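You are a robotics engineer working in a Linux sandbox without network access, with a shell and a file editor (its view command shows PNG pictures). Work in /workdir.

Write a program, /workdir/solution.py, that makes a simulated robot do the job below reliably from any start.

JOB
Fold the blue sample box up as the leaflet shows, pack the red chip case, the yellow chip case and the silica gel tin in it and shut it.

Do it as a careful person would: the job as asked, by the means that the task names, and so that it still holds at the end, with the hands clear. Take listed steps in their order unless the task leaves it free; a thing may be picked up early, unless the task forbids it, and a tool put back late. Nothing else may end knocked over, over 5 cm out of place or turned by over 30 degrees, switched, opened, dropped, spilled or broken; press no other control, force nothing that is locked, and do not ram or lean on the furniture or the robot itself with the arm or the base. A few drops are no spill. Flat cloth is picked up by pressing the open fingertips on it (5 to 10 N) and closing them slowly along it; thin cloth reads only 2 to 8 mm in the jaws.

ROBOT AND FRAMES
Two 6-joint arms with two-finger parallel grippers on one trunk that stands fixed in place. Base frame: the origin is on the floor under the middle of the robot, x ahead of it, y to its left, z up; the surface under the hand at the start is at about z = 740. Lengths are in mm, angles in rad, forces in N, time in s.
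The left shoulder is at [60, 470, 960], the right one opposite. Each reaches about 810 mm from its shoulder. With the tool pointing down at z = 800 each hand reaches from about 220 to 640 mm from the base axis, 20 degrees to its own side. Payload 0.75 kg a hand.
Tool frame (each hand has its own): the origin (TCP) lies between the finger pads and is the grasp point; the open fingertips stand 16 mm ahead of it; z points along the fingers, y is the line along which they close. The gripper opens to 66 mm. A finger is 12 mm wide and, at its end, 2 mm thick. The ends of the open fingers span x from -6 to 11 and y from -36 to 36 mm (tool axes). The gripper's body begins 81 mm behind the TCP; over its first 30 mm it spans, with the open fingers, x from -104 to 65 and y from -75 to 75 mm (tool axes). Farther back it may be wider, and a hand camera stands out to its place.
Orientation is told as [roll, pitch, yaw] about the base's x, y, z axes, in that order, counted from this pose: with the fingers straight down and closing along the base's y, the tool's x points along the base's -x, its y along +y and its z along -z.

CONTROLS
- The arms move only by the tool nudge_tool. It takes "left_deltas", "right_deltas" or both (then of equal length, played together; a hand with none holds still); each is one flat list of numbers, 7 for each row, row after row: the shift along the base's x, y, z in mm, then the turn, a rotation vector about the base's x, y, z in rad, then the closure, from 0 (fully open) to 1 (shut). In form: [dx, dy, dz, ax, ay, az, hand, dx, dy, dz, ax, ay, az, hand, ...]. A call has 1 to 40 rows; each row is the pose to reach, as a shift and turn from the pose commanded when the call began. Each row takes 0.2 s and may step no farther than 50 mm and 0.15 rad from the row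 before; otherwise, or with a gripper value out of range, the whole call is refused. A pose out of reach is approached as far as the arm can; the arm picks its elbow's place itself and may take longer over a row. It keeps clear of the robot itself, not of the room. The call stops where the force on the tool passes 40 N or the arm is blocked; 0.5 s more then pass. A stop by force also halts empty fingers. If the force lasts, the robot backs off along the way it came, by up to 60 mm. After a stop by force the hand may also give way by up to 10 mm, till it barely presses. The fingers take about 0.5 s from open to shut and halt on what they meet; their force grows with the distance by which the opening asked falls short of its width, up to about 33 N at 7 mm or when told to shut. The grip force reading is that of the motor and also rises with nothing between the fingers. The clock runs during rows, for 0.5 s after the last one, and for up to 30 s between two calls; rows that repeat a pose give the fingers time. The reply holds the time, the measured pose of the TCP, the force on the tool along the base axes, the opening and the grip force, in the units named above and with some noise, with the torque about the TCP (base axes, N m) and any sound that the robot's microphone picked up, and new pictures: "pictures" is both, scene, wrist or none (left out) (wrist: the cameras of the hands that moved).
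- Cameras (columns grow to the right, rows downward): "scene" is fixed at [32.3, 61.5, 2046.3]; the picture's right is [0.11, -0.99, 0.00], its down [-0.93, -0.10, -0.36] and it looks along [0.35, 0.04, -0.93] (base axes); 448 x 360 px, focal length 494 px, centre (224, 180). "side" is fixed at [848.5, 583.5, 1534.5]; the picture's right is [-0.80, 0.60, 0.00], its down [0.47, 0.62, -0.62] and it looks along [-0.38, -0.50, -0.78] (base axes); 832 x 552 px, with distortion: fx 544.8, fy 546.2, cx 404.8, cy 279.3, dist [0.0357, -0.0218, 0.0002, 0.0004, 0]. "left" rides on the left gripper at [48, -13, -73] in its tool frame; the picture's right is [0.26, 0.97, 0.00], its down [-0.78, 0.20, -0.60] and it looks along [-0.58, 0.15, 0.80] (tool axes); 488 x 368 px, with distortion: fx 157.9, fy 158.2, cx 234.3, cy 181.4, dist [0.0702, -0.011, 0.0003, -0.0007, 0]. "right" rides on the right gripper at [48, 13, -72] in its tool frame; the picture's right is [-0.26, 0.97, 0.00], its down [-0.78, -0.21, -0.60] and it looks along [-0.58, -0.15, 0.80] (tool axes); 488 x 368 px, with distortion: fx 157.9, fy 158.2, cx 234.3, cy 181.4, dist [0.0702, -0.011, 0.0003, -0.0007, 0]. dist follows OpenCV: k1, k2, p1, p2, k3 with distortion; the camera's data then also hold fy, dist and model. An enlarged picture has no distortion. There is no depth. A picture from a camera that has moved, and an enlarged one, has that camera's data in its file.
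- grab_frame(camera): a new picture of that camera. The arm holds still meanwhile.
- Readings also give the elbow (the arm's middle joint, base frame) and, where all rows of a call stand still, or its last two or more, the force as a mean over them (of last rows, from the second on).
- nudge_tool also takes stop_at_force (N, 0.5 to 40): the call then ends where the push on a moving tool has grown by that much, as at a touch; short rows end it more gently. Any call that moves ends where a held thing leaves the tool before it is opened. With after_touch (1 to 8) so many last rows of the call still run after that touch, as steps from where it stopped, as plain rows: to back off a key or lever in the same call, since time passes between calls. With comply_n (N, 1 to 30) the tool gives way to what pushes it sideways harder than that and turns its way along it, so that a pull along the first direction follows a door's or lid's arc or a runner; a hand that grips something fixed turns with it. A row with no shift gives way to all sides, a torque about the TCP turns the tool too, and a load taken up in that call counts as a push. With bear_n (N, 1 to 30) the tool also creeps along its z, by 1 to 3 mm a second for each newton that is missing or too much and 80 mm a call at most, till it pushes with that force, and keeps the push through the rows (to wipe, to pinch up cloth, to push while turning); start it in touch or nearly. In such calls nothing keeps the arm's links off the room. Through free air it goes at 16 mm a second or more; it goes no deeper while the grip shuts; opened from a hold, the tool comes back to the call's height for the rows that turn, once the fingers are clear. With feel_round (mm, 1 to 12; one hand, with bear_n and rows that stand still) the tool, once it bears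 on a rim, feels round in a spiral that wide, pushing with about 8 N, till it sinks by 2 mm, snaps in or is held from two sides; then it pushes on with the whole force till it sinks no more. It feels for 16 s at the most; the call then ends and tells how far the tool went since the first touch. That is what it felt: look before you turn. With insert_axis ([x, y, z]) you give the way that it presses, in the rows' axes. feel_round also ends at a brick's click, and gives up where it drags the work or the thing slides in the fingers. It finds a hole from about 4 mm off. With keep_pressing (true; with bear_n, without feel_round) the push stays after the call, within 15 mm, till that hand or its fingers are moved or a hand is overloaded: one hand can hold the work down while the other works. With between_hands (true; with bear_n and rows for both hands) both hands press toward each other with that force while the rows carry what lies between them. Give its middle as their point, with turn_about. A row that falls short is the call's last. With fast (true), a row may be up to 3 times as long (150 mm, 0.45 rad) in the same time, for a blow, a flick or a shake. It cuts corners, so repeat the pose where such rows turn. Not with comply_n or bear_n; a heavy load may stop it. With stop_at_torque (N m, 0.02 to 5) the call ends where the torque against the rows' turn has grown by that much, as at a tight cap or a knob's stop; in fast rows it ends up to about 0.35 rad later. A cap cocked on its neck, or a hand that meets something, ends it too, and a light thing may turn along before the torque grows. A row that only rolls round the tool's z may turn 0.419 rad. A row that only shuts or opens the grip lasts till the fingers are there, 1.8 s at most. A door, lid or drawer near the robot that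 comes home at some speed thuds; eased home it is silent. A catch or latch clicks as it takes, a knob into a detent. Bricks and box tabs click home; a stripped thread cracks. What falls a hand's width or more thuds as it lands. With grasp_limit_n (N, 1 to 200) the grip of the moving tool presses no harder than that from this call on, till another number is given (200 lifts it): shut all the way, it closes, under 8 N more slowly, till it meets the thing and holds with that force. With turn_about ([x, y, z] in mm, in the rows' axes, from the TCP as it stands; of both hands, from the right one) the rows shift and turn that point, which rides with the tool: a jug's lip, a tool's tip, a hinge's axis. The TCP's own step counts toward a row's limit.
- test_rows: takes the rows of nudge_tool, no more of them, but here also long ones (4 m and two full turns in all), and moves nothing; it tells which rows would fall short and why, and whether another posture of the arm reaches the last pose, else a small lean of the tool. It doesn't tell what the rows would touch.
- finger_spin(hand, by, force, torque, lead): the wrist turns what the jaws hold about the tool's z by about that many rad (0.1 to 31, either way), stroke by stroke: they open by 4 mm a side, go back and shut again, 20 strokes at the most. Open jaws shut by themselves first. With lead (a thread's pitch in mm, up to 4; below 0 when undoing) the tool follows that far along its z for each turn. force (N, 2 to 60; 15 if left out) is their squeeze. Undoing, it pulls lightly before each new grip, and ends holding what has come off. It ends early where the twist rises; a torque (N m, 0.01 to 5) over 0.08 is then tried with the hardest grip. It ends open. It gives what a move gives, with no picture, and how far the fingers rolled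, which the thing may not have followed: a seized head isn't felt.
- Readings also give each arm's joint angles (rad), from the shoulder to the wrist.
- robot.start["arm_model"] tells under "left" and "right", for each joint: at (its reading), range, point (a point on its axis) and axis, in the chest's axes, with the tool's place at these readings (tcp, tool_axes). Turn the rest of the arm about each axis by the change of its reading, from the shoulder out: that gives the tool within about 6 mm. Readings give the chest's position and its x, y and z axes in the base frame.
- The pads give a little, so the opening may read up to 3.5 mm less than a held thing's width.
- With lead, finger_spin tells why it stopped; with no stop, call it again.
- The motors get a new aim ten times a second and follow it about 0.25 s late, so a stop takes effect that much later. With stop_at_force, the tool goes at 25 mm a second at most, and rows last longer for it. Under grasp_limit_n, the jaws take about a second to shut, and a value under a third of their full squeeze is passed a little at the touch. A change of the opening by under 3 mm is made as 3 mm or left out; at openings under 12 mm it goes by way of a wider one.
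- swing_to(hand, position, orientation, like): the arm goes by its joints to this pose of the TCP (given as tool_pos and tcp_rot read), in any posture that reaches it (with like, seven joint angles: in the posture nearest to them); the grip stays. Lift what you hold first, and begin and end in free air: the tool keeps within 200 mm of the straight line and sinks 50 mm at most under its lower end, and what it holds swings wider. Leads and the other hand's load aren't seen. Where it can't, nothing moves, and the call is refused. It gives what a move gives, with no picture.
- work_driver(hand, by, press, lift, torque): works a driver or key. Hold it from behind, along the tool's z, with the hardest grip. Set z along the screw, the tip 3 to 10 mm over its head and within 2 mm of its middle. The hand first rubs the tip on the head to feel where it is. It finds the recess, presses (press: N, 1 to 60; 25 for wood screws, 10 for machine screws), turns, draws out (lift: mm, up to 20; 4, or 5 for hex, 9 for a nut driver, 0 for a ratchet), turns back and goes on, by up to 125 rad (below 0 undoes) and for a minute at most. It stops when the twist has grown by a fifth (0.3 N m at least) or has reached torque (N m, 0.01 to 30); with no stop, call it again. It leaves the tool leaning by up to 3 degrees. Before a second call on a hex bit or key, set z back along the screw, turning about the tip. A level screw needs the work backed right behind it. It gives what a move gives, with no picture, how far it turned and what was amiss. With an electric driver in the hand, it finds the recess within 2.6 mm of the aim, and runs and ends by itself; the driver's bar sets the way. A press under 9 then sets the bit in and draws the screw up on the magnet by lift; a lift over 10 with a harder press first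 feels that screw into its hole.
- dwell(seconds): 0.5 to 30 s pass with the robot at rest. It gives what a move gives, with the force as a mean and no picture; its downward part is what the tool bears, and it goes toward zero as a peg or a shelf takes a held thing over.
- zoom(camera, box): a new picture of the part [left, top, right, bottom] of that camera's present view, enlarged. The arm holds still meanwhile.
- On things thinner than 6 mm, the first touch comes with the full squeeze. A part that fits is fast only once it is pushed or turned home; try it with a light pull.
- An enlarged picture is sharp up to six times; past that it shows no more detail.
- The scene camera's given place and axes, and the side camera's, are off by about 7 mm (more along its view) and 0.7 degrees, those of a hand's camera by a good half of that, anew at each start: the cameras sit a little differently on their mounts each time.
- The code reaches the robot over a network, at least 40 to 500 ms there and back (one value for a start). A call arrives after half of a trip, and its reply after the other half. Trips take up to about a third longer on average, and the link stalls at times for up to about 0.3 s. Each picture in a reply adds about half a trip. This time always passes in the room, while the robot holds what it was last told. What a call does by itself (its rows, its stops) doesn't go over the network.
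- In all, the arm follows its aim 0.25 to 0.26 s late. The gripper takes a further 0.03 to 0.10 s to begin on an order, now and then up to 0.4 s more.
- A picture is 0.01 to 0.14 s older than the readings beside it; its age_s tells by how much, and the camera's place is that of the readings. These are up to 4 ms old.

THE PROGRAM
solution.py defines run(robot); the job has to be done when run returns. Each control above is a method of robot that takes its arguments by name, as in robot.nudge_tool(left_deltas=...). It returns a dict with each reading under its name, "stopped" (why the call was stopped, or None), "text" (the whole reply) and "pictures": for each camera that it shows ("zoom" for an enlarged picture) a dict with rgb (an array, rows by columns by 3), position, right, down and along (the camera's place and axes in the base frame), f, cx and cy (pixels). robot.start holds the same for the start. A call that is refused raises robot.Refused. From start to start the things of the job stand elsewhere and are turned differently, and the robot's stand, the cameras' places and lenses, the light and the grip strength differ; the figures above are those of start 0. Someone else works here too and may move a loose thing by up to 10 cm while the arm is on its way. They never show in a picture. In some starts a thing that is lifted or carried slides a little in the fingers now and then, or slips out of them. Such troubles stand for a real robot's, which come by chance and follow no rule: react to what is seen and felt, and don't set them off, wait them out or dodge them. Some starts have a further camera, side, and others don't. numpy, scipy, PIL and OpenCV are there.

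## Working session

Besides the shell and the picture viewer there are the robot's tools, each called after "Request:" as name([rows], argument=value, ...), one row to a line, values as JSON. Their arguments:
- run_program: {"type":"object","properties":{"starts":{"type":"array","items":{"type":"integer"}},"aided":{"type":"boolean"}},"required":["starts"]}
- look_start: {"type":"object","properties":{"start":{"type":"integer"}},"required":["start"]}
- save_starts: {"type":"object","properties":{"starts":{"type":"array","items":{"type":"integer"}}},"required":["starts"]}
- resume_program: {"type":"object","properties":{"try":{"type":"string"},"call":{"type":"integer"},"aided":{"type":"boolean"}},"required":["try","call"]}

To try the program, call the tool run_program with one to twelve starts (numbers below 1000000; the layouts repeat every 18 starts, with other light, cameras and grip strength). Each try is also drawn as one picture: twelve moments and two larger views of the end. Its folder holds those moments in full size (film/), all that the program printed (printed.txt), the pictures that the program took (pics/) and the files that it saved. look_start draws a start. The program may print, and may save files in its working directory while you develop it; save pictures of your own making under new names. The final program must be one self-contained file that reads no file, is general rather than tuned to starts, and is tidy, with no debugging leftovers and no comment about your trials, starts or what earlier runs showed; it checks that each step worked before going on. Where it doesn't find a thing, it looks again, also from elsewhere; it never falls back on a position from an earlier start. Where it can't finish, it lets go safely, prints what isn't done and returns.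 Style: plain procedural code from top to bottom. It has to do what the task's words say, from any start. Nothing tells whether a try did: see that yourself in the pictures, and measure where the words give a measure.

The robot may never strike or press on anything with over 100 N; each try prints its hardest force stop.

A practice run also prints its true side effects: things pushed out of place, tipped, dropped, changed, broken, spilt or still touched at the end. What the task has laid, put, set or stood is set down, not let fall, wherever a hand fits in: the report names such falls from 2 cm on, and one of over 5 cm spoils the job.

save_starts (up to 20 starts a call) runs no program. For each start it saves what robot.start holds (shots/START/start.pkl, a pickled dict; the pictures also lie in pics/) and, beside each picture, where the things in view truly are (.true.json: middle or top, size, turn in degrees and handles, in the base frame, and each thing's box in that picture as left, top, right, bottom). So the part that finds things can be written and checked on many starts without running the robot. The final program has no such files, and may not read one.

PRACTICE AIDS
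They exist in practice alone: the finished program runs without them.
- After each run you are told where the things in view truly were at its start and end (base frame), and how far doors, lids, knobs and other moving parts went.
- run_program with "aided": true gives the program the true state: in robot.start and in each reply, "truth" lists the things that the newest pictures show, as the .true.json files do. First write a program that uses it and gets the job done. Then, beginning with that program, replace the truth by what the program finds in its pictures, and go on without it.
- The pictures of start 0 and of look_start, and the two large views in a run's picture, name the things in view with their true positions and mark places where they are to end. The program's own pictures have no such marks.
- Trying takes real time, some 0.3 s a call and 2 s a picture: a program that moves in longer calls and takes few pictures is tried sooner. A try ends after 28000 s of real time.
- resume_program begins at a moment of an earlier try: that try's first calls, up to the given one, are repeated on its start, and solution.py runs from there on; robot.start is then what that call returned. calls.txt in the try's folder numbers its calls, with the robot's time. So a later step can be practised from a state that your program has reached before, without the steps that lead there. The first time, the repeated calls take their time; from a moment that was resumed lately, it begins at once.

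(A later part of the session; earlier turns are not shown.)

```bash
cd /workdir && cat src/p1.py src/p2.py
```

```text
"""Folds the sample box, packs the two chip cases and the silica gel tin in it, and shuts it."""
from functools import partial
from itertools import product

import cv2
import numpy as np
from numpy import radians as rad
from scipy.ndimage import map_coordinates
from scipy.spatial import ConvexHull
from scipy.spatial.transform import Rotation

# ---------------------------------------------------------------- basics

HANDS = ("left", "right")
SIGN = {"left": 1.0, "right": -1.0}
TABLE = 740.0
DOWN = np.diag([-1.0, 1.0, -1.0])
UP = np.array([0.0, 0.0, 1.0])
TIP = np.array([3.4, 0.0, 16.0])
OPEN = 66.0
JOINTS = [0, 1, 3, 4, 5, 6]
Q_LOW = np.array([-3.05, -1.81, 0.3, -3.05, -1.83, -3.05])
Q_HIGH = np.array([3.05, 1.22, 3.1, 3.05, 2.19, 3.05])
SAG = np.array([0, 0.00276, 0.0023, 0.006, 0.008, 0])
RUB = np.array([0.002, 0.003, 0.0027, 0.002, 0.003, 0.002])
RUB_LOAD = np.array([0, 0.0016, 0.0015, 0, 0, 0])
CREEP = np.array([0.2, 0.1, 0.25, 0.2, 0.2, 0.2])
STIFF = np.array([73.0, 280, 300, 90, 140, 15])
S = {}


class Trouble(Exception):
    """A step has not gone as it should."""


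def require(condition, trouble):
    if not condition:
        raise Trouble(trouble)


def unit(v):
    v = np.asarray(v, float)
    return v / np.linalg.norm(v)


def turn(v):
    return cv2.Rodrigues(np.asarray(v, float))[0]


def turn_of(R):
    return Rotation.from_matrix(R).as_rotvec()


def rot_x(a):
    c, s = np.cos(a), np.sin(a)
    return np.array([[1, 0, 0], [0, c, -s], [0, s, c]])


def rot_y(a):
    c, s = np.cos(a), np.sin(a)
    return np.array([[c, 0, s], [0, 1, 0], [-s, 0, c]])


def rot_z(a):
    c, s = np.cos(a), np.sin(a)
    return np.array([[c, -s, 0], [s, c, 0], [0, 0, 1]])


def wrap(a):
    return (a + np.pi) % (2 * np.pi) - np.pi


# ---------------------------------------------------------------- the arms' model

def chain(hand, q):
    """Joint axes, points on them, and the TCP's place and axes."""
    m = SIGN[hand]
    shoulder = np.array([60.0, 470.0 * m, 960.0])
    upper = rot_z(-m * q[0]) @ rot_y(q[1])
    elbow = shoulder + upper @ [59.7, 0, 299.9]
    fore = upper @ rot_y(q[2])
    wrist = elbow + 299.85 * fore[:, 2]
    palm = fore @ rot_z(-m * q[3]) @ rot_y(q[4])
    R = palm @ rot_z(-m * q[5])
    axes = np.array([-m * UP, upper[:, 1], upper[:, 1], -m * fore[:, 2], palm[:, 1], -m * R[:, 2]])
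    points = np.array([shoulder, shoulder, elbow, elbow, wrist, wrist])
    return axes, points, wrist + 199.75 * R[:, 2], R


def torques(axes, points, at, force):
    return (axes * np.cross((at - points) / 1000, force)).sum(1)


def weight_torques(hand, q):
    axes, points, _, R = chain(hand, q)
    shoulder, elbow, wrist = points[1], points[2], points[4]
    masses = [(0.79, 0.25 * shoulder + 0.75 * elbow, 2), (0.73, 0.37 * elbow + 0.63 * wrist, 3),
              (0.7, wrist + R @ [-8, 0, 104], 6)]
    return sum(torques(axes, points, at, -9.81 * kg * UP) * (np.arange(6) < n) for kg, at, n in masses)


def true_pose(hand, q, errors=None, load=None):
    """Where the TCP truly is at these joint readings."""
    e = S["errors"][hand] if errors is None else errors
    load = weight_torques(hand, q) if load is None else load
    _, points, p, R = chain(hand, q + e[:6] + e[6:12] * load)
    lean = turn([e[15], e[16], 0])
    return points[0] + e[12:15] + lean @ (p - points[0]), lean @ R


def ideal_joints(hand, p, R):
    m = SIGN[hand]
    w = p - 199.75 * R[:, 2] - [60.0, 470.0 * m, 960.0]
    upper, fore, bend = np.hypot(59.7, 299.9), 299.85, np.arctan2(59.7, 299.9)
    heading = np.arctan2(w[1], w[0])
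    elbow = np.arccos(np.clip((w @ w - upper ** 2 - fore ** 2) / (2 * upper * fore), -1, 0.99))
    lift = np.arctan2(np.hypot(w[0], w[1]), w[2]) - np.arctan2(fore * np.sin(elbow), upper + fore * np.cos(elbow))
    M = (rot_z(heading) @ rot_y(lift + elbow)).T @ R
    return np.array([-m * heading, lift - bend, elbow + bend, -m * np.arctan2(M[1, 2], M[0, 2]),
                     np.arccos(np.clip(M[2, 2], -1, 1)), -m * np.arctan2(M[2, 1], -M[2, 0])])


def joints_for(hand, tip, R, q, hold=0.0):
    """The joint readings that truly put the fingertips here; hold resists changes of the wrist's joints from q."""
    start, q = q, q.copy()
    damping = np.array([3, 3, 3, hold, 3, hold]) ** 2
    for _ in range(20):
        p, turned = true_pose(hand, q)
        now = p + turned @ TIP
        miss = np.r_[tip - now, 40 * turn_of(R @ turned.T)]
        axes, points, _, _ = chain(hand, q + S["errors"][hand][:6])
        J = np.hstack([np.cross(axes, now - points), 40 * axes]).T
        H, g = J.T @ J + np.diag(damping) + np.eye(6), J.T @ miss + damping * (start - q) * (hold > 0)
        wanted = q + np.linalg.solve(H, g)
        allowed = np.clip(wanted, Q_LOW, Q_HIGH)
        wall = 1e9 * np.eye(6)[np.abs(wanted - allowed).argmax()] * (wanted != allowed)
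        step = np.linalg.solve(H + np.diag(wall), g + wall * (allowed - q))
        q = np.clip(q + step * min(1, 0.4 / (np.abs(step).max() + 1e-9)), Q_LOW, Q_HIGH)
        if np.abs(step).max() < 2e-4:
            break
    return q, np.linalg.norm(miss)


def posture(hand, tip, R):
    """The joints for this pose, with the wrist bent the usual way."""
    return joints_for(hand, tip, R, np.clip(ideal_joints(hand, tip - R @ TIP, R), Q_LOW, Q_HIGH), 2.0)[0]


def reach_with(hand, tip, q):
    """Puts the fingertips here by the first three joints alone."""
    q = q.copy()
    for _ in range(12):
        p, R = true_pose(hand, q)
        axes, points, _, _ = chain(hand, q)
        J = np.cross(axes[:3], p + R @ TIP - points[:3]).T
        step = np.linalg.solve(J.T @ J + 900 * np.eye(3), J.T @ (tip - p - R @ TIP))
        q[:3] = np.clip(q[:3] + step, Q_LOW[:3], Q_HIGH[:3])
        if np.abs(step).max() < 2e-4:
            break
    return q


# ---------------------------------------------------------------- moving

def read_pose(reply, hand):
    R = Rotation.from_euler("xyz", reply[hand + "_tcp_rot"]).as_matrix() @ DOWN
    return np.array(reply[hand + "_tool_pos"], float), R


def take(reply):
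    """Notes a reply's readings, with the joint angles sharpened by the finer reading of the TCP."""
    for hand in HANDS:
        if hand + "_joint angles" in reply:
            q = np.array(reply[hand + "_joint angles"], float)[JOINTS]
            axes, points, p, _ = chain(hand, q)
            J = np.cross(axes, p - points).T
            miss = np.array(reply[hand + "_tool_pos"]) - p
            S["q"][hand] = q + J.T @ np.linalg.solve(J @ J.T + 300 ** 2 * np.eye(3), miss)
            S["gap"][hand] = reply[hand + "_finger_gap"]
    S["clicks"] += str(reply.get("heard")).count("click")
    return reply


def order(control, **arguments):
    try:
        return take(getattr(S["robot"], control)(**arguments))
    except S["robot"].Refused as refusal:
        raise Trouble(f"{control} was refused: {refusal}") from refusal


def tip_now(hand):
    p, R = true_pose(hand, S["q"][hand])
    return p + R @ TIP, R


def aim_for(hand, q, way, push):
    """The joint aim that brings the soft, rubbing joints to q, coming this way and pushing so."""
    load = weight_torques(hand, q)
    axes, points, p, R = chain(hand, q)
    return (q - SAG * load + way * (RUB + RUB_LOAD * np.abs(load))
            + torques(axes, points, p + R @ TIP, push) / STIFF)


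def send(aims, grips, **options):
    """Plays joint aims (one list a hand) as rows of nudge_tool."""
    hands = list(aims)
    rows = {h: [] for h in hands}
    last = {h: S["aim"][h] for h in hands}
    for k in range(len(aims[hands[0]])):
        legs = {}
        for h in hands:
            (p0, R0), last[h] = last[h], chain(h, aims[h][k])[2:]
            legs[h] = (p0, R0, last[h][0] - p0, turn_of(last[h][1] @ R0.T))
        parts = 1 + int(max(max(np.linalg.norm(leg[2]) / 49, np.linalg.norm(leg[3]) / 0.145) for leg in legs.values()))
        for h, (p0, R0, shift, swing) in legs.items():
            rows[h] += [(p0 + shift * t, turn(swing * t) @ R0, grips[h][k]) for t in np.arange(1, parts + 1) / parts]
    total = len(rows[hands[0]])
    size = int(np.ceil(total / np.ceil(total / 40)))
    for first in range(0, total, size):
        call, ends = {k: v for k, v in options.items() if k != "pictures" or first + size >= total}, {}
        for h in hands:
            p0, R0 = S["aim"][h]
            flat = []
            for p, R, grip in rows[h][first:first + size]:
                flat += [*(p - p0), *turn_of(R @ R0.T), grip]
            call[h + "_deltas"], ends[h] = [float(v) for v in flat], ((p, R), grip)
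        reply = order("nudge_tool", **call)
        for h in hands:
            S["aim"][h], S["grip"][h] = ends[h]
        if reply["stopped"]:
            for h in HANDS:
                S["aim"][h], S["push"][h] = chain(h, aim_for(h, S["q"][h], 0, np.zeros(3)))[2:], np.zeros(3)
                if h in hands and S["grip"][h] < 1:
                    S["grip"][h] = max(1 - S["gap"][h] / OPEN, 0)
            raise Trouble(reply["stopped"])
    return reply


def play(paths, rest=1, **options):
    """Follows paths of (joints, grip, push), one a hand, making up for sag and friction."""
    count = max(len(path) for path in paths.values())
    aims, grips = {h: [] for h in paths}, {h: [] for h in paths}
    before = {h: (S["q"][h], S["grip"][h], S["push"][h]) for h in paths}
    ways = {h: np.zeros(6) for h in paths}

    def add(states):
        for h, (q, grip, push) in states.items():
            aims[h].append(aim_for(h, q, ways[h], push))
            grips[h].append(grip)
    for k in range(count + rest):
        here = {h: path[min(k, len(path) - 1)] for h, path in paths.items()}
        old = ways
        ways = {h: np.clip((1 - CREEP) * old[h] + (here[h][0] - before[h][0]) / 0.001, -1, 1) for h in paths}
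        if any(np.abs(ways[h] - old[h])[:3].max() > 0.9 for h in paths):
            add(before)
        add(here)
        before = here
    ways = {h: np.zeros(6) for h in paths}
    add(before)
    for h in paths:
        p, R = true_pose(h, before[h][0])
        S["goal"][h], S["push"][h] = (p + R @ TIP, R), before[h][2]
    return send(aims, grips, **options)


def to(p, R=None, gap=None, push=(0, 0, 0), step=30, free=False):
    """A way point for the point between the fingertips, step mm a row; a free move turns the wrist joint by joint."""
    return {"p": np.asarray(p, float), "R": R, "gap": gap, "push": np.asarray(push, float), "step": step, "free": free}


def leg(hand, start, w, least):
    """The joints, grip, push and pose of each row from this start to a way point."""
    q, grip, push, p, R = start
    R1 = R if w["R"] is None else w["R"]
    grip1 = grip if w["gap"] is None else float(np.clip(1 - w["gap"] / OPEN, 0, 1))
    q0, q1 = q, posture(hand, w["p"], R1) if w["free"] else q
    swing, rows = turn_of(R1 @ R.T), []
    n = int(0.99 + max(least, np.linalg.norm(w["p"] - p) / w["step"], np.linalg.norm(swing) / min(0.125, 0.015 * w["step"]),
                       np.abs(q1 - q0).max() / 0.2, np.linalg.norm(w["push"] - push) / 2.5, abs(grip1 - grip) * 3))
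    for t in np.arange(1, n + 1) / n:
        pose = p + (w["p"] - p) * t, turn(swing * t) @ R
        if w["free"]:
            q = reach_with(hand, pose[0], np.r_[q[:3], (q0 + (q1 - q0) * t)[3:]])
        else:
            q, miss = joints_for(hand, *pose, q, 8.0)
            require(miss < 15, f"a place is out of the {hand} hand's reach")
        rows.append((q, grip + (grip1 - grip) * t, push + (w["push"] - push) * t, *pose))
    return rows


def move(routes, **options):
    """Takes the hands through their way points; they reach their first, their second and so on together."""
    paths = {h: [(S["q"][h], S["grip"][h], S["push"][h], *tip_now(h))] for h in routes}
    for k in range(max(len(route) for route in routes.values())):
        going = [h for h in routes if k < len(routes[h])]
        rows = max(len(leg(h, paths[h][-1], routes[h][k], 1)) for h in going)
        for h in going:
            paths[h] += leg(h, paths[h][-1], routes[h][k], rows)
    reply = play({h: [row[:3] for row in path[1:]] for h, path in paths.items()}, **options)
    for h, route in routes.items():
        if route[-1]["free"]:
            anchor(h)
    return reply


def anchor(hand):
    """After a move through free air: a clear miss shows that the robot's command has shifted against the aim."""
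    (goal, R_goal), (p, R), (aim, R_aim) = S["goal"][hand], tip_now(hand), S["aim"][hand]
    twist = R @ R_goal.T
    if np.linalg.norm(p - goal) > 3 or np.linalg.norm(turn_of(twist)) > 0.04:
        S["aim"][hand] = aim + p - R @ TIP - goal + R_goal @ TIP, twist @ R_aim


def attitude(heading, tilt, roll):
    """Tool axes: leaning tilt degrees from straight down toward heading, then rolled about the fingers."""
    return rot_z(np.radians(heading)) @ rot_y(-np.radians(tilt)) @ DOWN @ rot_z(np.radians(roll))


def swing(hand, q):
    p, R = chain(hand, q)[2:]
    like = np.insert(q, 2, 0.0)
    order("swing_to", hand=hand, position=p.tolist(), like=like.tolist(),
          orientation=Rotation.from_matrix(R @ DOWN).as_euler("xyz").tolist())
    S["aim"][hand], S["push"][hand] = (p, R), np.zeros(3)


# ---------------------------------------------------------------- the box's model
# Box frame: origin under the middle of the floor panel, v toward the lid, z up, and u across,
# from the side of the hand nearer the lid ("-") to that of the hand nearer the front ("+").

CARD = 2.7
SLOTS = np.array([[(27 * s, -78.5, CARD), (63 * s, -78.5, CARD)] for s in (-1, 1)])


def both_halves(half):
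    return half + [(-u, v) for u, v in half[::-1]]


def make_panels():
    """name, parent, a point of the crease, the crease's axis, outline in the flat blank."""
    panels = [
        ("floor", None, (0, 0), (1, 0), both_halves([(81.5, -86.6), (81.5, 86.6)])),
        ("front", "floor", (0, -86.6), (-1, 0), both_halves([(81.5, -86.6), (83.1, -92), (83.1, -137.6)])),
        ("top", "front", (0, -137.6), (-1, 0), both_halves([(78.7, -137.6), (78.5, -144.4)])),
        ("inner", "top", (0, -144.4), (-1, 0),
         both_halves([(78.5, -144.4), (75, -192), (63, -192), (60, -195), (30, -195), (27, -192)])),
        ("back", "floor", (0, 86.6), (1, 0), both_halves([(81.5, 86.6), (81.5, 137.5)])),
        ("lid", "back", (0, 137.5), (1, 0), both_halves([(77.8, 137.5), (77.8, 300.4)])),
        ("flap", "lid", (0, 300.4), (1, 0), both_halves([(72, 300.4), (60.2, 342)]))]
    wing = [(77, 143.8), (85.7, 145.4), (93.5, 150.5), (103, 160.6), (111.7, 174), (120.1, 190.7), (120.1, 276), (77, 293)]
    ear = [(84.8, 83.2), (84.8, 141.5), (120.2, 141.5), (130.6, 121.5), (130.6, 83.2)]
    for s, tag in ((-1, "-"), (1, "+")):
        panels += [
            ("side" + tag, "floor", (81.5 * s, 0), (0, -s),
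             [(u * s, v) for u, v in [(81.5, -83.2), (132.7, -83.2), (132.7, 83.2), (81.5, 83.2)]]),
            ("front_ear" + tag, "side" + tag, (0, -83.2), (-1, 0), [(u * s, -v) for u, v in ear]),
            ("back_ear" + tag, "side" + tag, (0, 83.2), (1, 0), [(u * s, v) for u, v in ear]),
< truncated lines 358-462 >
... [ConvexHull(piece).equations for piece in BODY[hand]] for hand in HANDS}
STAND = block((100, 140, 180), np.arange(-650, 651, 15), (770, 835))


def arm_hulls(hand, q, gap):
    """Convex pieces of the gripper, the two fingers first, and of the arm."""
    p, R = true_pose(hand, q)
    pieces = [(FINGER + [0, gap / 2, 0]) * [1, s, 1] for s in (1, -1)] + BODY[hand]
    points = chain(hand, q + S["errors"][hand][:6])[1] + S["errors"][hand][12:15]
    cube = block((-28, 28), (-28, 28), (-28, 28))
    return [piece @ R.T + p for piece in pieces] + [np.vstack([cube + points[2], cube + points[4]]),
                                                    np.vstack([1.5 * cube + points[1], 1.5 * cube + points[2]])]


def ease(hand, tip, R, near=STAND[:1], gap=None):
    """The least margin of a pose to the arm's limits and to these points; with a gap, the fingers count too."""
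    p = tip - R @ TIP
    q = np.degrees(ideal_joints(hand, p, R))
    stretch = np.linalg.norm(p - 199.75 * R[:, 2] - [60, 470 * SIGN[hand], 960])
    least = min((600 - stretch) / 1.5, 1.5 * (q[4] - 10), 2 * (122 - q[4]), 172 - np.abs(q[[2, 3, 5]]).max(), 2 * (68 - q[1]),
                (np.vstack(BODY[hand]) @ R[2]).min() + p[2] - TABLE)
    if least < -10:
        return least
    local = (np.vstack([STAND, near]) - p) @ R
    local = local[np.linalg.norm(local, axis=1) < 260]
    rooms = [(local, faces, 0) for faces in BODY_FACES[hand]]
    if gap is not None:
        rooms.append((np.column_stack([local[:, 0], np.abs(local[:, 1]) - gap / 2, local[:, 2]]), FINGER_FACES, 8))
    return min([least] + [(points @ faces[:, :3].T + faces[:, 3]).max(1).min(initial=99) + extra for points, faces, extra in rooms])


# ---------------------------------------------------------------- pictures

def make_view(name, picture):
    """A picture without distortion, with all that is needed to place its camera."""
    rgb, f = picture["rgb"], picture["f"]
    if "dist" in picture:
        K = np.array([[f, 0, picture["cx"] - 0.5], [0, picture.get("fy", f), picture["cy"] - 0.5], [0, 0, 1]])
        ideal = K.copy()
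        ideal[1, 1] = f
        maps = cv2.initUndistortRectifyMap(K, np.asarray(picture["dist"], float), None, ideal, rgb.shape[1::-1], cv2.CV_32FC1)
        rgb = cv2.remap(rgb, *maps, cv2.INTER_CUBIC)
    U, _, V = np.linalg.svd(np.column_stack([picture[k] for k in ("right", "down", "along")]))
    rgb = cv2.GaussianBlur(rgb.astype(np.float32), (0, 0), 0.7)
    return {"name": name, "rgb": rgb, "blue": rgb[..., 2] - rgb[..., 0], "bright": rgb.mean(2),
            "f": f, "centre": np.array([picture["cx"], picture["cy"]]) - 0.5,
            "read": (np.array(picture["position"], float), U @ V), "q": dict(S["q"]), "gap": dict(S["gap"]),
            "load": weight_torques(name, S["q"][name]) if name in HANDS else None}


def views_of(reply):
    return [make_view(name, picture) for name, picture in reply["pictures"].items()]


def scene():
    return make_view("scene", order("grab_frame", camera="scene")["pictures"]["scene"])


def scene_around(points, margin):
    """An enlarged picture of the scene camera that holds these points."""
    wide = S["wide"]
    camera = camera_of(wide)
    px = project(wide, camera, points)
    pad = margin * wide["f"] / np.linalg.norm(np.mean(points, 0) - camera[0])
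    size = np.array(wide["rgb"].shape[1::-1], float)
    low = np.clip(px.min(0) - pad, 0, size - 40)
    high = np.clip(px.max(0) + pad, low + 40, size)
    reply = order("zoom", camera="scene", box=[float(v) for v in (*low, *high)])
    return make_view("scene", reply["pictures"]["zoom"])


def camera_of(view, errors=None):
    """The camera's true place and axes."""
    name, (at, axes) = view["name"], view["read"]
    e = S["errors"][name] if errors is None else errors
    if name not in HANDS:
        return at + e[:3], turn(e[3:]) @ axes
    p0, R0 = chain(name, view["q"][name])[2:]
    p, R = true_pose(name, view["q"][name], e, view["load"])
    return p + R @ (R0.T @ (at - p0) + e[17:20]), R @ turn(e[20:23]) @ R0.T @ axes


def project(view, camera, points):
    local = (np.atleast_2d(points) - camera[0]) @ camera[1]
    return view["centre"] + view["f"] * local[:, :2] / np.maximum(local[:, 2:], 1e-3)


def robot_mask(view, camera):
    """The pixels that the arms may cover."""
    mask, near = np.zeros(view["rgb"].shape[:2], np.uint8), 12.0
    for hand in HANDS:
        hulls = arm_hulls(hand, view["q"][hand], view["gap"][hand])
        for hull in hulls[:2] if hand == view["name"] else hulls:
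            local = (hull - camera[0]) @ camera[1]
            ahead, behind = local[local[:, 2] >= near], local[local[:, 2] < near]
            local = np.array(list(ahead) + [a + (b - a) * (a[2] - near) / (a[2] - b[2]) for a in ahead for b in behind])
            if len(local) > 2:
                px = np.round(view["centre"] + view["f"] * local[:, :2] / local[:, 2:]).astype(np.int32)
                cv2.fillPoly(mask, [cv2.convexHull(px)], 1)
    return cv2.dilate(mask, np.ones((5, 5), np.uint8))


def sample(image, px, fill=0.0, order=1):
    return map_coordinates(image, [px[..., 1], px[..., 0]], order=order, cval=fill)


def is_blue(blue, bright):
    return blue > 12 + 0.12 * bright


def plan_of(view, image, xs, ys, z=TABLE):
    """The picture as it lies on a level plane: rows along x, columns along y."""
    X, Y = np.meshgrid(xs, ys, indexing="ij")
    px = project(view, camera_of(view), np.column_stack([X.ravel(), Y.ravel(), np.full(X.size, z)]))
    px = np.clip(px, -99, 9999).reshape(*X.shape, 2).astype(np.float32)
    return cv2.remap(image, px[..., 0], px[..., 1], cv2.INTER_LINEAR)


# ---------------------------------------------------------------- finding the box

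def model_edges(view, camera, box, inner):
    """Where the box's blue should end in a view: at its outline and, if inner, at the brown cut edges within it."""
    frames = panel_frames(box)
    world, face = placed(frames, RIM_PANEL, RIM_AT), frames[0][RIM_PANEL][:, :, 2]
    out = np.einsum("nij,nj->ni", frames[0][RIM_PANEL], RIM_OUT)
    depth = (world - camera[0]) @ camera[1][:, 2]
    pixel, along = np.maximum(depth, 20) / view["f"], np.cross(out, face)
    across = np.cross(along, world - camera[0])
    sight = np.linalg.norm(across, axis=1) / np.linalg.norm(world - camera[0], axis=1)
    across /= np.linalg.norm(across, axis=1)[:, None] + 1e-9
    cut = RIM_CUT & (((camera[0] - world) * out).sum(1) > 0)
    slant, spread = (face * across).sum(1), (out * across).sum(1)
    seen = (depth > 20) & (sight > 0.4) & (first_hit(frames, camera[0], world + 0.8 * out) > -4)
    found = []
    for way in (1, -1):
        side = np.where(cut, -1, 1) * way * np.sign(slant)
        corner = world + face * (side * CARD / 2)[:, None]
        def card(mm):
            return np.isfinite(first_hit(frames, camera[0], corner + across * (way * mm)[:, None]))
        outline = (way * spread > 0.12) & ~card(1 + 2 * pixel) & ~card(3.5 + 3 * pixel)
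        stripe = inner & cut & (CARD * np.abs(slant) > 1.8 * pixel) & card(-1.5 - pixel)
        for i in np.flatnonzero(seen & (outline | stripe)):
            found.append([RIM_PANEL[i], *(RIM_AT[i] + [0, 0, side[i] * CARD / 2]), *corner[i], *along[i], *(way * across[i]), outline[i]])
    found = np.array(found).reshape(-1, 14)
    px = project(view, camera, found[:, 4:7])
    normal = (project(view, camera, found[:, 4:7] + found[:, 7:10]) - px)[:, ::-1] * [1, -1]
    normal *= np.sign(((project(view, camera, found[:, 4:7] + found[:, 10:13]) - px) * normal).sum(1))[:, None]
    return found[:, 0].astype(int), found[:, 1:4], px, normal / (np.linalg.norm(normal, axis=1)[:, None] + 1e-9), found[:, 13] > 0


def find_edges(view, camera, box, reach):
    """Matches the model's edges with the places where the picture's blue ends, within reach pixels."""
    panel, flat, px, normal, outline = model_edges(view, camera, box, reach <= 8)
    steps = np.arange(-reach - 3, reach + 3.01, 0.5)
    line = px[:, None] + steps[None, :, None] * normal[:, None]
    blue, bright = sample(view["blue"], line), sample(view["bright"], line)
    hidden = sample(robot_mask(view, camera), line, 1, 0)
    beyond = np.where(outline[:, None], blue[:, 12:], np.minimum(blue[:, 9:-3], blue[:, 11:-1]))
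    good = (is_blue(blue[:, :-12], bright[:, :-12]) & (beyond < 0.45 * blue[:, :-12])
            & (bright[:, 12:] > 0.45 * bright[:, :-12]) & (hidden[:, 12:] + hidden[:, :-12] == 0))
    drop = np.where(good, blue[:, 4:-8] - blue[:, 8:-4], 0)
    best, rows = (drop * (1 - 0.5 * np.abs(steps[6:-6]) / reach)).argmax(1), np.arange(len(px))
    found = (drop[rows, best] > 6) & (best > 0) & (best < drop.shape[1] - 1)
    near = np.clip(best[:, None] + np.arange(-3, 4), 0, drop.shape[1] - 1)
    weight = np.maximum(drop[rows[:, None], near] - 0.5 * drop[rows, best][:, None], 0) + 1e-9
    shift = (weight * steps[6:-6][near]).sum(1) / weight.sum(1)
    return {"panel": panel[found], "flat": flat[found], "normal": normal[found], "px": (px + shift[:, None] * normal)[found],
            "sought": panel[hidden[:, len(steps) // 2] == 0]}


def fit_edges(views, start, spread, unpack, reaches):
    """Robust least squares over the values that unpack(view, x) turns into a camera and a box.
    Also gives, for each panel, how many edge points were met and how many were sought."""
    x = start.copy()
    for reach in reaches:
        edges, slopes = [find_edges(view, *unpack(view, x), reach) for view in views], []
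        for view, e in zip(views, edges):
            def misses(y):
                camera, box = unpack(view, y)
                return ((project(view, camera, placed(panel_frames(box), e["panel"], e["flat"])) - e["px"]) * e["normal"]).sum(1)
            r = misses(x)
            J = np.zeros((len(r), len(x)))
            for i in view["uses"][spread[view["uses"]] > 0]:
                J[:, i] = (misses(x + 0.01 * spread * (np.arange(len(x)) == i)) - r) / 0.01
            slopes.append((r, J))
        r, J = np.concatenate([s[0] for s in slopes]), np.vstack([s[1] for s in slopes])
        prior = np.divide(x - start, spread, out=np.zeros(len(x)), where=spread > 0)
        step = np.zeros(len(x))
        for _ in range(6):
            w = 1 / (1 + ((r + J @ step) / (0.3 * reach)) ** 2) / (0.5 * reach) ** 2
            step = -np.linalg.solve(J.T @ (J * w[:, None]) + np.eye(len(x)), J.T @ (w * r) + prior)
        x += step * spread
    met = np.concatenate([e["panel"] for e in edges])[np.abs(r + J @ step) < 1.3]
    return x, np.bincount(met, minlength=len(PANELS)), np.bincount(np.concatenate([e["sought"] for e in edges]), minlength=len(PANELS))


def search_box(view, box):
    """Tries all places and turns of the box, folded as given, on the blue of a view from above."""
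    cell, half = 4.0, 95
    xs, ys = np.arange(230 - half * cell, 680 + half * cell, cell), np.arange(-400 - half * cell, 400 + half * cell, cell)
    score = np.where(is_blue(view["blue"], view["bright"]), 1, -1).astype(np.float32) * (robot_mask(view, camera_of(view)) == 0)
    plan, eye, best = plan_of(view, score, xs, ys), camera_of(view)[0] - [420, 0, TABLE], (-np.inf, box)
    for yaw in rad(np.arange(0, 360, 3)):
        shape = np.zeros((2 * half + 1,) * 2, np.uint8)
        for hull in box_hulls(np.r_[0, 0, yaw, box[3:]]):
            shadow = eye + (hull - [0, 0, TABLE] - eye) * eye[2] / (eye[2] + TABLE - hull[:, 2:])
            cv2.fillPoly(shape, [np.round(shadow[:, 1::-1] / cell + half).astype(np.int32)], 1)
        pattern = 2.0 * shape - cv2.dilate(shape, np.ones((11, 11), np.uint8))
        match = cv2.matchTemplate(plan, pattern.astype(np.float32), cv2.TM_CCORR) / np.abs(pattern).sum()
        i, j = np.unravel_index(match.argmax(), match.shape)
        if match[i, j] > best[0]:
            best = (match[i, j], np.r_[xs[i + half], ys[j + half], yaw, box[3:]])
    return best[1]


def likeness(view):
    """Gives a measure of how well a state of the box explains a view's blue and the brown cut edges within it."""
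    camera = camera_of(view)
    tint = view["blue"] / (view["bright"] + 15)
    filled = cv2.morphologyEx(tint, cv2.MORPH_CLOSE, np.ones((9, 9), np.uint8))
    clear = (robot_mask(view, camera) == 0) & (view["bright"] > 6)
    area = (np.where(cv2.dilate(filled, np.ones((3, 3), np.uint8)) > 0.3, 1, -1) * clear).astype(np.float32)
    stripes = cv2.GaussianBlur(np.clip((np.minimum(filled, 0.6 * filled) - tint - 0.08) / 0.3, 0, 1) * clear, (0, 0), 1.5)

    def pixels(points):
        return [np.round(8 * np.clip(project(view, camera, points), -999, 999)).astype(np.int32)]

    def measure(hulls, slots):
        drawn = np.zeros(area.shape, np.uint8)
        for hull in sorted(hulls, key=lambda hull: -np.linalg.norm(hull.mean(0) - camera[0])):
            cv2.fillPoly(drawn, pixels(hull), 1, shift=3)
            cv2.polylines(drawn, pixels(hull), True, 2, 2, shift=3)
        for slot in slots:
            cv2.polylines(drawn, pixels(slot), False, 2, 6, shift=3)
        return area[drawn > 0].sum() + 6 * stripes[drawn == 2].sum()
    return measure


def search_folds(views, guess, loose):
    """Tries all angles of the loose folds, one by one, and small shifts of the whole box."""
    measures, each = [likeness(view) for view in views], np.eye(len(guess))
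    angles, most = rad(np.arange(-20, 101, 4)), rad([92 if panel[0] == "back" else 110 for panel in PANELS[1:]])

    def score(box):
        hulls, slots = box_hulls(box), SLOTS @ rot_z(box[2]).T + [*box[:2], TABLE]
        return (sum(measure(hulls, slots) for measure in measures) - 100 * np.minimum(np.abs(box - guess)[3:], 0.5).sum()
                - 1e5 * np.maximum(box[3:] - most, 0).sum())
    box = guess
    for _ in range(3):
        for i in loose:
            ways = [each[i]] + [each[i] - each[j] for j in loose if PANELS[j - 2][1] == PANELS[i - 2][0]]
            box = max([box] + [box + (angle - box[i]) * way for angle in angles for way in ways], key=score)
        for way in (3 * each[0], 3 * each[1], 0.02 * each[2]):
            box = max((box + k * way for k in range(-6, 7)), key=score)
    return box


def fit_all(views, box, box_spread, spreads, reaches):
    """Fits the box and, as far as their spreads let them, the errors of the cameras and arms."""
    ends = np.cumsum([len(box)] + [len(s) for s in spreads.values()])
    span = {name: slice(a, b) for name, a, b in zip(spreads, ends, ends[1:])}
    for view in views:
        view["uses"] = np.r_[0:len(box), span[view["name"]]]
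    x, met, sought = fit_edges(views, np.concatenate([box] + [S["errors"][name] for name in spreads]),
                               np.concatenate([box_spread, *spreads.values()]),
                               lambda view, x: (camera_of(view, x[span[view["name"]]]), x[:len(box)]), reaches)
    return x[:len(box)], {name: x[span[name]] for name in spreads}, met, sought
```

```bash
cd /workdir && sed -n 28,140p src/p2.py
```

```text
            ("side" + tag, "floor", (81.5 * s, 0), (0, -s),
             [(u * s, v) for u, v in [(81.5, -83.2), (132.7, -83.2), (132.7, 83.2), (81.5, 83.2)]]),
            ("front_ear" + tag, "side" + tag, (0, -83.2), (-1, 0), [(u * s, -v) for u, v in ear]),
            ("back_ear" + tag, "side" + tag, (0, 83.2), (1, 0), [(u * s, v) for u, v in ear]),
            ("wing" + tag, "lid", (77 * s, 0), (0, -s), [(u * s, v) for u, v in wing])]
    return panels


PANELS = make_panels()
PART = {panel[0]: i for i, panel in enumerate(PANELS)}


def make_blank():
    """The flat blank as a picture of panel numbers, 1 mm a pixel, with the origin at (400, 400)."""
    blank = np.full((801, 801), 99, np.uint8)
    for i, panel in enumerate(PANELS):
        cv2.fillPoly(blank, [np.round(np.array(panel[4])[:, ::-1] + 400).astype(np.int32)], i)
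    return blank


BLANK = make_blank()


def panel_at(flat):
    cell = np.clip(np.round(flat[..., :2] + 400), 0, 800).astype(int)
    return BLANK[cell[..., 0], cell[..., 1]]


def make_rim():
    """Points along the panels' outlines: panel, place, outward direction."""
    rim = []
    for i, panel in enumerate(PANELS):
        poly = np.array(panel[4], float)
        sense = np.sign(cv2.contourArea(poly.astype(np.float32), True))
        for a, b in zip(poly, np.roll(poly, -1, 0)):
            length = np.linalg.norm(b - a)
            if length > 7:
                d = (b - a) / length
                for t in np.linspace(1.5, length - 1.5, 2 * max(1, int(length / 6)) + 1)[1::2]:
                    rim.append([i, *(a + d * t), CARD / 2, sense * d[1], -sense * d[0], 0])
    rim = np.array(rim)
    return rim[:, 0].astype(int), rim[:, 1:4], rim[:, 4:7]


RIM_PANEL, RIM_AT, RIM_OUT = make_rim()
RIM_CUT = panel_at(RIM_AT + 1.5 * RIM_OUT) == 99


def panel_frames(box):
    """box = x, y, yaw and the fold of each panel after the floor; gives each panel's turn and shift."""
    Rs, ts = [rot_z(box[2]) * [S["mirror"], 1, 1]], [np.array([box[0], box[1], TABLE])]
    for i, (_, parent, at, axis, _) in enumerate(PANELS[1:], 1):
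        Q = rot_x(axis[0] * box[2 + i]) if axis[0] else rot_y(axis[1] * box[2 + i])
        pivot = np.array([*at, CARD / 2])
        Rs.append(Rs[PART[parent]] @ Q)
        ts.append(ts[PART[parent]] + Rs[PART[parent]] @ (pivot - Q @ pivot))
    return np.array(Rs), np.array(ts)


def placed(frames, panels, flat):
    """Points of the flat blank, carried along by their panels."""
    return np.einsum("nij,nj->ni", frames[0][panels], flat) + frames[1][panels]


def rim_points(box):
    return placed(panel_frames(box), RIM_PANEL, RIM_AT)


def box_hulls(box):
    Rs, ts = panel_frames(box)
    return [np.array([[u, v, CARD / 2] for u, v in panel[4]]) @ R.T + t for panel, R, t in zip(PANELS, Rs, ts)]


def first_hit(frames, eye, points):
    """How far beyond each point the sight line through it first meets the card; below 0 where it is hidden."""
    length = np.linalg.norm(points - eye, axis=1)
    origins = np.einsum("pi,pij->pj", eye - frames[1], frames[0])[:, None]
    rays = np.einsum("ni,pij->pnj", (points - eye) / length[:, None], frames[0])
    far = (CARD / 2 - origins[..., 2]) / (rays[..., 2] + 1e-9)
    hits = (panel_at(origins + far[..., None] * rays) == np.arange(len(PANELS))[:, None]) & (far > 0)
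    return np.where(hits, far, np.inf).min(0) - length


def named(name):
    """The places in the box's state of the folds with this name; without its sign it means both."""
    return [2 + i for part, i in PART.items() if name in (part, part.rstrip("+-"))]


def folds(name):
    return np.degrees(S["box"][named(name)])


def expect(s=0, **angles):
    """Notes how the folds should stand now: on both sides, or on side s alone."""
    for name, angle in angles.items():
        S["box"][named(name + ("", "+", "-")[s])] = rad(angle)


# ---------------------------------------------------------------- the hands' shape and room

def block(xs, ys, zs):
    return np.array(list(product(xs, ys, zs)), float)


FINGER = np.vstack([block((-2, 9), (0, 2), (16,)), block((-27, 28), (3, 23), (-45,)), block((-22, 22), (5, 25), (-81,))])
BODY = {hand: [block((-24, 24), (-75, 75), (-81, -115)), block((20, 63), np.array([-13, 13]) - 13 * SIGN[hand], (-64, -92)),
               block((-106, -20), (-22, 22), (-84, -135)), block((-30, 30), (-30, 30), (-115, -220))] for hand in HANDS}
FINGER_FACES = ConvexHull(FINGER).equations
BODY_FACES = {hand: [ConvexHull(piece).equations for piece in BODY[hand]] for hand in HANDS}
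STAND = block((100, 140, 180), np.arange(-650, 651, 15), (770, 835))


def arm_hulls(hand, q, gap):
```

```bash
cd /workdir && cat src/p3.py src/p4.py
```

```text
# ---------------------------------------------------------------- the work frame

def roles():
    """The hand nearer the lid and the hand nearer the front."""
    return HANDS[::S["mirror"]]


def station(x, y, yaw):
    """A place to work on the box, told for a lid on the robot's left and mirrored for one on its right."""
    return np.array([x, y * S["mirror"], rad(yaw) if S["mirror"] > 0 else np.pi - rad(yaw)])


def way_to(goal, count):
    here = S["box"][:3]
    return here + np.linspace(0, 1, count)[:, None] * np.r_[goal[:2] - here[:2], wrap(goal[2] - here[2])]


def lay(place=None, z=0, pitch=0, roll=0, about=(0, 0, 0)):
    """Sets the work frame: the box here or at this place, raised by z, its front up by pitch and its "-" side by roll."""
    x, y, yaw = S["box"][:3] if place is None else place
    flat = rot_z(yaw) * [S["mirror"], 1, 1]
    axes = flat @ rot_x(-rad(pitch)) @ rot_y(rad(roll))
    S["frame"] = np.array([x, y, TABLE + z]) + (flat - axes) @ about, axes


def D(u, v, z):
    """A direction in the work frame."""
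    return S["frame"][1] @ [u, v, z]


def B(u, v, z):
    """A point in the work frame."""
    return S["frame"][0] + D(u, v, z)


def tool(z, x):
    y = unit(np.cross(z, x))
    return np.column_stack([np.cross(y, unit(z)), y, unit(z)])


def A(heading, tilt, roll):
    """An attitude in the work frame."""
    R = attitude(heading, tilt, roll)
    return tool(D(*R[:, 2]), D(*R[:, 0]))


def cos_sin(degrees):
    return np.cos(rad(degrees)), np.sin(rad(degrees))


# ---------------------------------------------------------------- looking

ARM_SPREAD = np.r_[0.02, 0.02, 0.02, 0.05, 0.05, 0.05, 0, 0.001, 0.003, 0.005, 0.005, 0, 8, 8, 6, 0.008, 0.008,
                   2, 2, 2, 0.006, 0.006, 0.006]
FIRST_SPREADS = {"scene": np.r_[6, 6, 8, 0.01, 0.01, 0.01], "left": ARM_SPREAD, "right": ARM_SPREAD}
NO_ERRORS = {name: 0 * spread for name, spread in FIRST_SPREADS.items()}
LATER_SPREADS = {"scene": np.zeros(6), **{hand: np.r_[np.zeros(17), 1.5, 1.5, 1.5, 0.005, 0.005, 0.005] for hand in HANDS}}


def aside(hand):
    return np.array([290, 350 * SIGN[hand], TABLE + 225]), attitude(-70 * SIGN[hand], 8, 0)


def withdraw(hand):
    """Straight up, and then aside."""
    p = tip_now(hand)[0]
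    return [to([p[0], p[1], max(p[2], TABLE + 160)], step=35), to(*aside(hand), OPEN, step=45, free=True)]


def fit_box(views, guess, loose):
    loose = [i for name in loose for i in named(name)]
    spread = np.r_[5, 5, 0.04, np.full(len(PANELS) - 1, 0.01)]
    spread[loose] = 0.1
    box, _, met, sought = fit_all(views, search_folds(views, guess, loose), spread, LATER_SPREADS, (8, 6, 4, 3, 2))
    return box, met.sum() / max(sought.sum(), 1)


def look(*loose):
    """Takes the hands aside and finds the box, and the folds named, which are only roughly known."""
    views = views_of(move({h: withdraw(h) for h in HANDS}, rest=2, pictures="wrist"))
    guess = S["box"]
    for tries_left in (3, 2, 1, 0):
        box, agreement = fit_box([scene_around(rim_points(guess), 45)] + views, guess, loose)
        settled = np.abs(rim_points(box) - rim_points(guess)).max() < 45
        if agreement > 0.5 and (settled or not tries_left):
            S["box"] = box
            return lay()
        guess = search_box(scene(), box) if agreement <= 0.5 and tries_left % 2 else box
    raise Trouble("the box is not where and how it should be")


def survey():
    """Finds the flat blank, and from views of it the errors of the arms and cameras."""
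    looks = [(-40, 150, 170, -40, 5, 0), (-50, 90, 110, -50, 20, 0), (-20, 110, 100, -95, 35, 60), (20, 120, 100, -90, 35, -50),
             (-40, 150, 90, -50, 10, -110), (-70, 140, 100, 0, 35, -60), (-60, 150, 90, -10, 30, 60), (-50, 150, 80, -50, 5, 100)]
    move({h: withdraw(h) for h in HANDS})
    S["errors"] = NO_ERRORS
    for _ in range(3):
        box = search_box(scene(), S["box"])
        S["mirror"] = 1 if np.cos(box[2]) > 0 else -1
        views = [scene_around(rim_points(box), 50)]
        x, y = np.clip(rim_points(box).mean(0)[:2], (380, -120), (500, 120))
        for dx, dy, dz, heading, tilt, roll in looks:
            views += views_of(move({h: [to([x + dx, y + dy * SIGN[h], TABLE + dz], attitude(heading * SIGN[h], tilt, roll * SIGN[h]),
                                           step=40, free=True)] for h in HANDS}, rest=2, pictures="wrist"))
        move({h: withdraw(h) for h in HANDS})
        views.append(scene_around(rim_points(box), 50))
        box, errors, met, sought = fit_all(views, box, np.r_[30, 30, 0.1, np.zeros(len(PANELS) - 1)], FIRST_SPREADS,
                                           (28, 22, 16, 10, 6, 4, 2, 2))
        if met.sum() > 0.7 * sought.sum():
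            S["box"], S["errors"] = box, errors
            return lay()
    raise Trouble("the flat box was not found")


# ---------------------------------------------------------------- finding the things to pack

THINGS = {"red chip case": 50, "yellow chip case": 50, "silica gel tin": 45}
TIN = "silica gel tin"
CELL = 2.5
XS, YS = np.arange(190, 820, CELL), np.arange(-650, 650, CELL)
GRID = np.dstack(np.meshgrid(XS, YS, indexing="ij"))
VIEWPOINTS = ((290, 350, -25), (330, 140, -60), (470, 420, -10), (470, 200, 0))
SURE = 0.6


def clear_plan(view, xs, ys, z):
    """A view on a level plane, as a share of the table's colour, and where no arm hides it."""
    plain = ~is_blue(view["blue"], view["bright"]) & (view["bright"] > 60)
    clear = plan_of(view, (1 - robot_mask(view, camera_of(view))) * (view["bright"] > 6), xs, ys, z)
    return (plan_of(view, view["rgb"] / np.median(view["rgb"][plain], 0), xs, ys, z),
            cv2.erode(clear, np.ones((3, 3), np.uint8)) > 0)


def mean_over(image, pattern):
    return cv2.filter2D(image.astype(np.float32), -1, pattern.astype(np.float32), borderType=cv2.BORDER_CONSTANT) / np.abs(pattern).sum()


def spot(view, name, xs=XS, ys=YS):
    """The place and turn at which a view best shows this thing's outline and colour, and how well."""
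    cell = xs[1] - xs[0]
    rgb, clear = clear_plan(view, xs, ys, TABLE + (17 if name == TIN else 10))
    dx, dy = np.gradient(np.log(rgb + 0.1), cell, axis=(0, 1))
    edges = ((dx + 1j * dy) ** 2).sum(2)
    edges *= clear / (np.abs(edges) + 0.02 ** 2)
    red, yellow = np.array([rgb[..., 0] - rgb[..., 1], rgb[..., :2].min(2) - rgb[..., 2]]) / (rgb.mean(2) + 0.1)
    redder = np.clip(red - np.maximum(yellow, 0), 0, 0.2) - np.clip(yellow - np.maximum(red, 0), 0, 0.2)
    x, y = np.mgrid[-int(50 / cell):int(50 / cell) + 1, -int(50 / cell):int(50 / cell) + 1] * cell
    best = -np.inf, None
    for yaw in [0] if name == TIN else rad(np.arange(0, 90, 3)):
        if name == TIN:
            out, across = np.hypot(x, y) - 22.5, np.arctan2(y, x)
        else:
            a, b = np.abs(x * np.cos(yaw) + y * np.sin(yaw)), np.abs(y * np.cos(yaw) - x * np.sin(yaw))
            out, across = np.maximum(a, b) - 24.5, yaw + np.pi / 2 * (b > a)
        line, rim, around = np.exp(-(out / 1.8) ** 2), np.abs(out) < 5, (out > 8) & (out < 14)
        score = sum(mean_over(part(edges), pattern) * np.abs(pattern).sum() / line.sum()
                    for part in (np.real, np.imag) for pattern in [part(line * np.exp(2j * across))])
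        score -= 0.4 * mean_over(np.abs(edges), around)
        if name == TIN:
            score += 2 * np.minimum(mean_over(rgb.min(2), out < -3) - mean_over(rgb.min(2), around), 0.15)
            score -= 5 * mean_over(np.abs(redder), rim) + 0.3 * mean_over(np.abs(edges), out < -4)
        else:
            score += np.clip(40 * mean_over(redder if name.startswith("red") else -redder, rim) - 0.15, -0.5, 0.3)
        i, j = np.unravel_index(score.argmax(), score.shape)
        if score[i, j] > best[0]:
            best = score[i, j], np.array([xs[i], ys[j], yaw])
    return best


def notice(name, views, *window):
    """Notes where these views show the thing, if they do."""
    score, place = max((spot(view, name, *window) for view in views), key=lambda found: found[0])
    if score > SURE:
        S["things"][name] = place
    return score > SURE


def views_over_table(x, y, heading):
    reply = move({h: withdraw(h)[:1] + [to([x, y * SIGN[h], TABLE + 225], attitude(heading * SIGN[h], 10, 0), OPEN, step=45, free=True)]
                  for h in HANDS}, rest=2, pictures="wrist")
    return views_of(reply) + [scene_around(block((200, 760), (-20 * s, 620 * s), (TABLE,)), 0) for s in (1, -1)]


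def find_thing(name):
    require(any(notice(name, views_over_table(*viewpoint)) for viewpoint in VIEWPOINTS), f"the {name} is not to be seen")
    move({h: withdraw(h) for h in HANDS})


def survey_table():
    """Finds the things, how far the bare table reaches around each place, and what may stand tall at its far end."""
    views = views_over_table(*VIEWPOINTS[1]) + views_over_table(*VIEWPOINTS[0])
    seen, edged = np.zeros((2, *GRID.shape[:2]), bool)
    for view in views:
        (rgb, clear), eye = clear_plan(view, XS, YS, TABLE), camera_of(view)[0]
        slope = np.linalg.norm(np.gradient(cv2.GaussianBlur(np.log(rgb + 0.07), (0, 0), 2), CELL, axis=(0, 1)), axis=0).max(2)
        clear = cv2.erode(clear.astype(np.uint8), np.ones((11, 11), np.uint8)) > 0
        clear &= np.linalg.norm(GRID - eye[:2], axis=2) < 1.2 * (eye[2] - TABLE)
        seen |= clear
        edged |= clear & (slope > 0.0045)
    blank = (panel_at((GRID - S["box"][:2]) @ rot_z(S["box"][2])[:2, :2]) < 99).astype(np.uint8)
    plain = cv2.morphologyEx((seen & ~edged) | cv2.dilate(blank, np.ones((15, 15), np.uint8)), cv2.MORPH_OPEN, np.ones((7, 7), np.uint8))
    parts = cv2.connectedComponents(plain, connectivity=4)[1]
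    bare = cv2.morphologyEx((parts == np.median(parts[blank > 0])).astype(np.uint8), cv2.MORPH_CLOSE, np.ones((5, 5), np.uint8))
    S["bare"] = CELL * cv2.distanceTransform(np.pad(bare & ~blank, 1), cv2.DIST_L2, 5)[1:-1, 1:-1]
    for name in THINGS:
        if not notice(name, views):
            find_thing(name)
    tall = seen & (cv2.dilate(bare, np.ones((7, 7), np.uint8)) == 0) & (GRID[..., 0] > 620) & (distance_to_things(GRID) > 60)
    S["tall"] = np.array([[x, y, TABLE + z] for x, y in GRID[::6, ::6][tall[::6, ::6]] for z in (50, 85, 120, 155)]).reshape(-1, 3)


def distance_to_things(places, but=None):
    return np.min([np.linalg.norm(places - place[:2], axis=-1) for name, place in S["things"].items() if name != but], axis=0)
```

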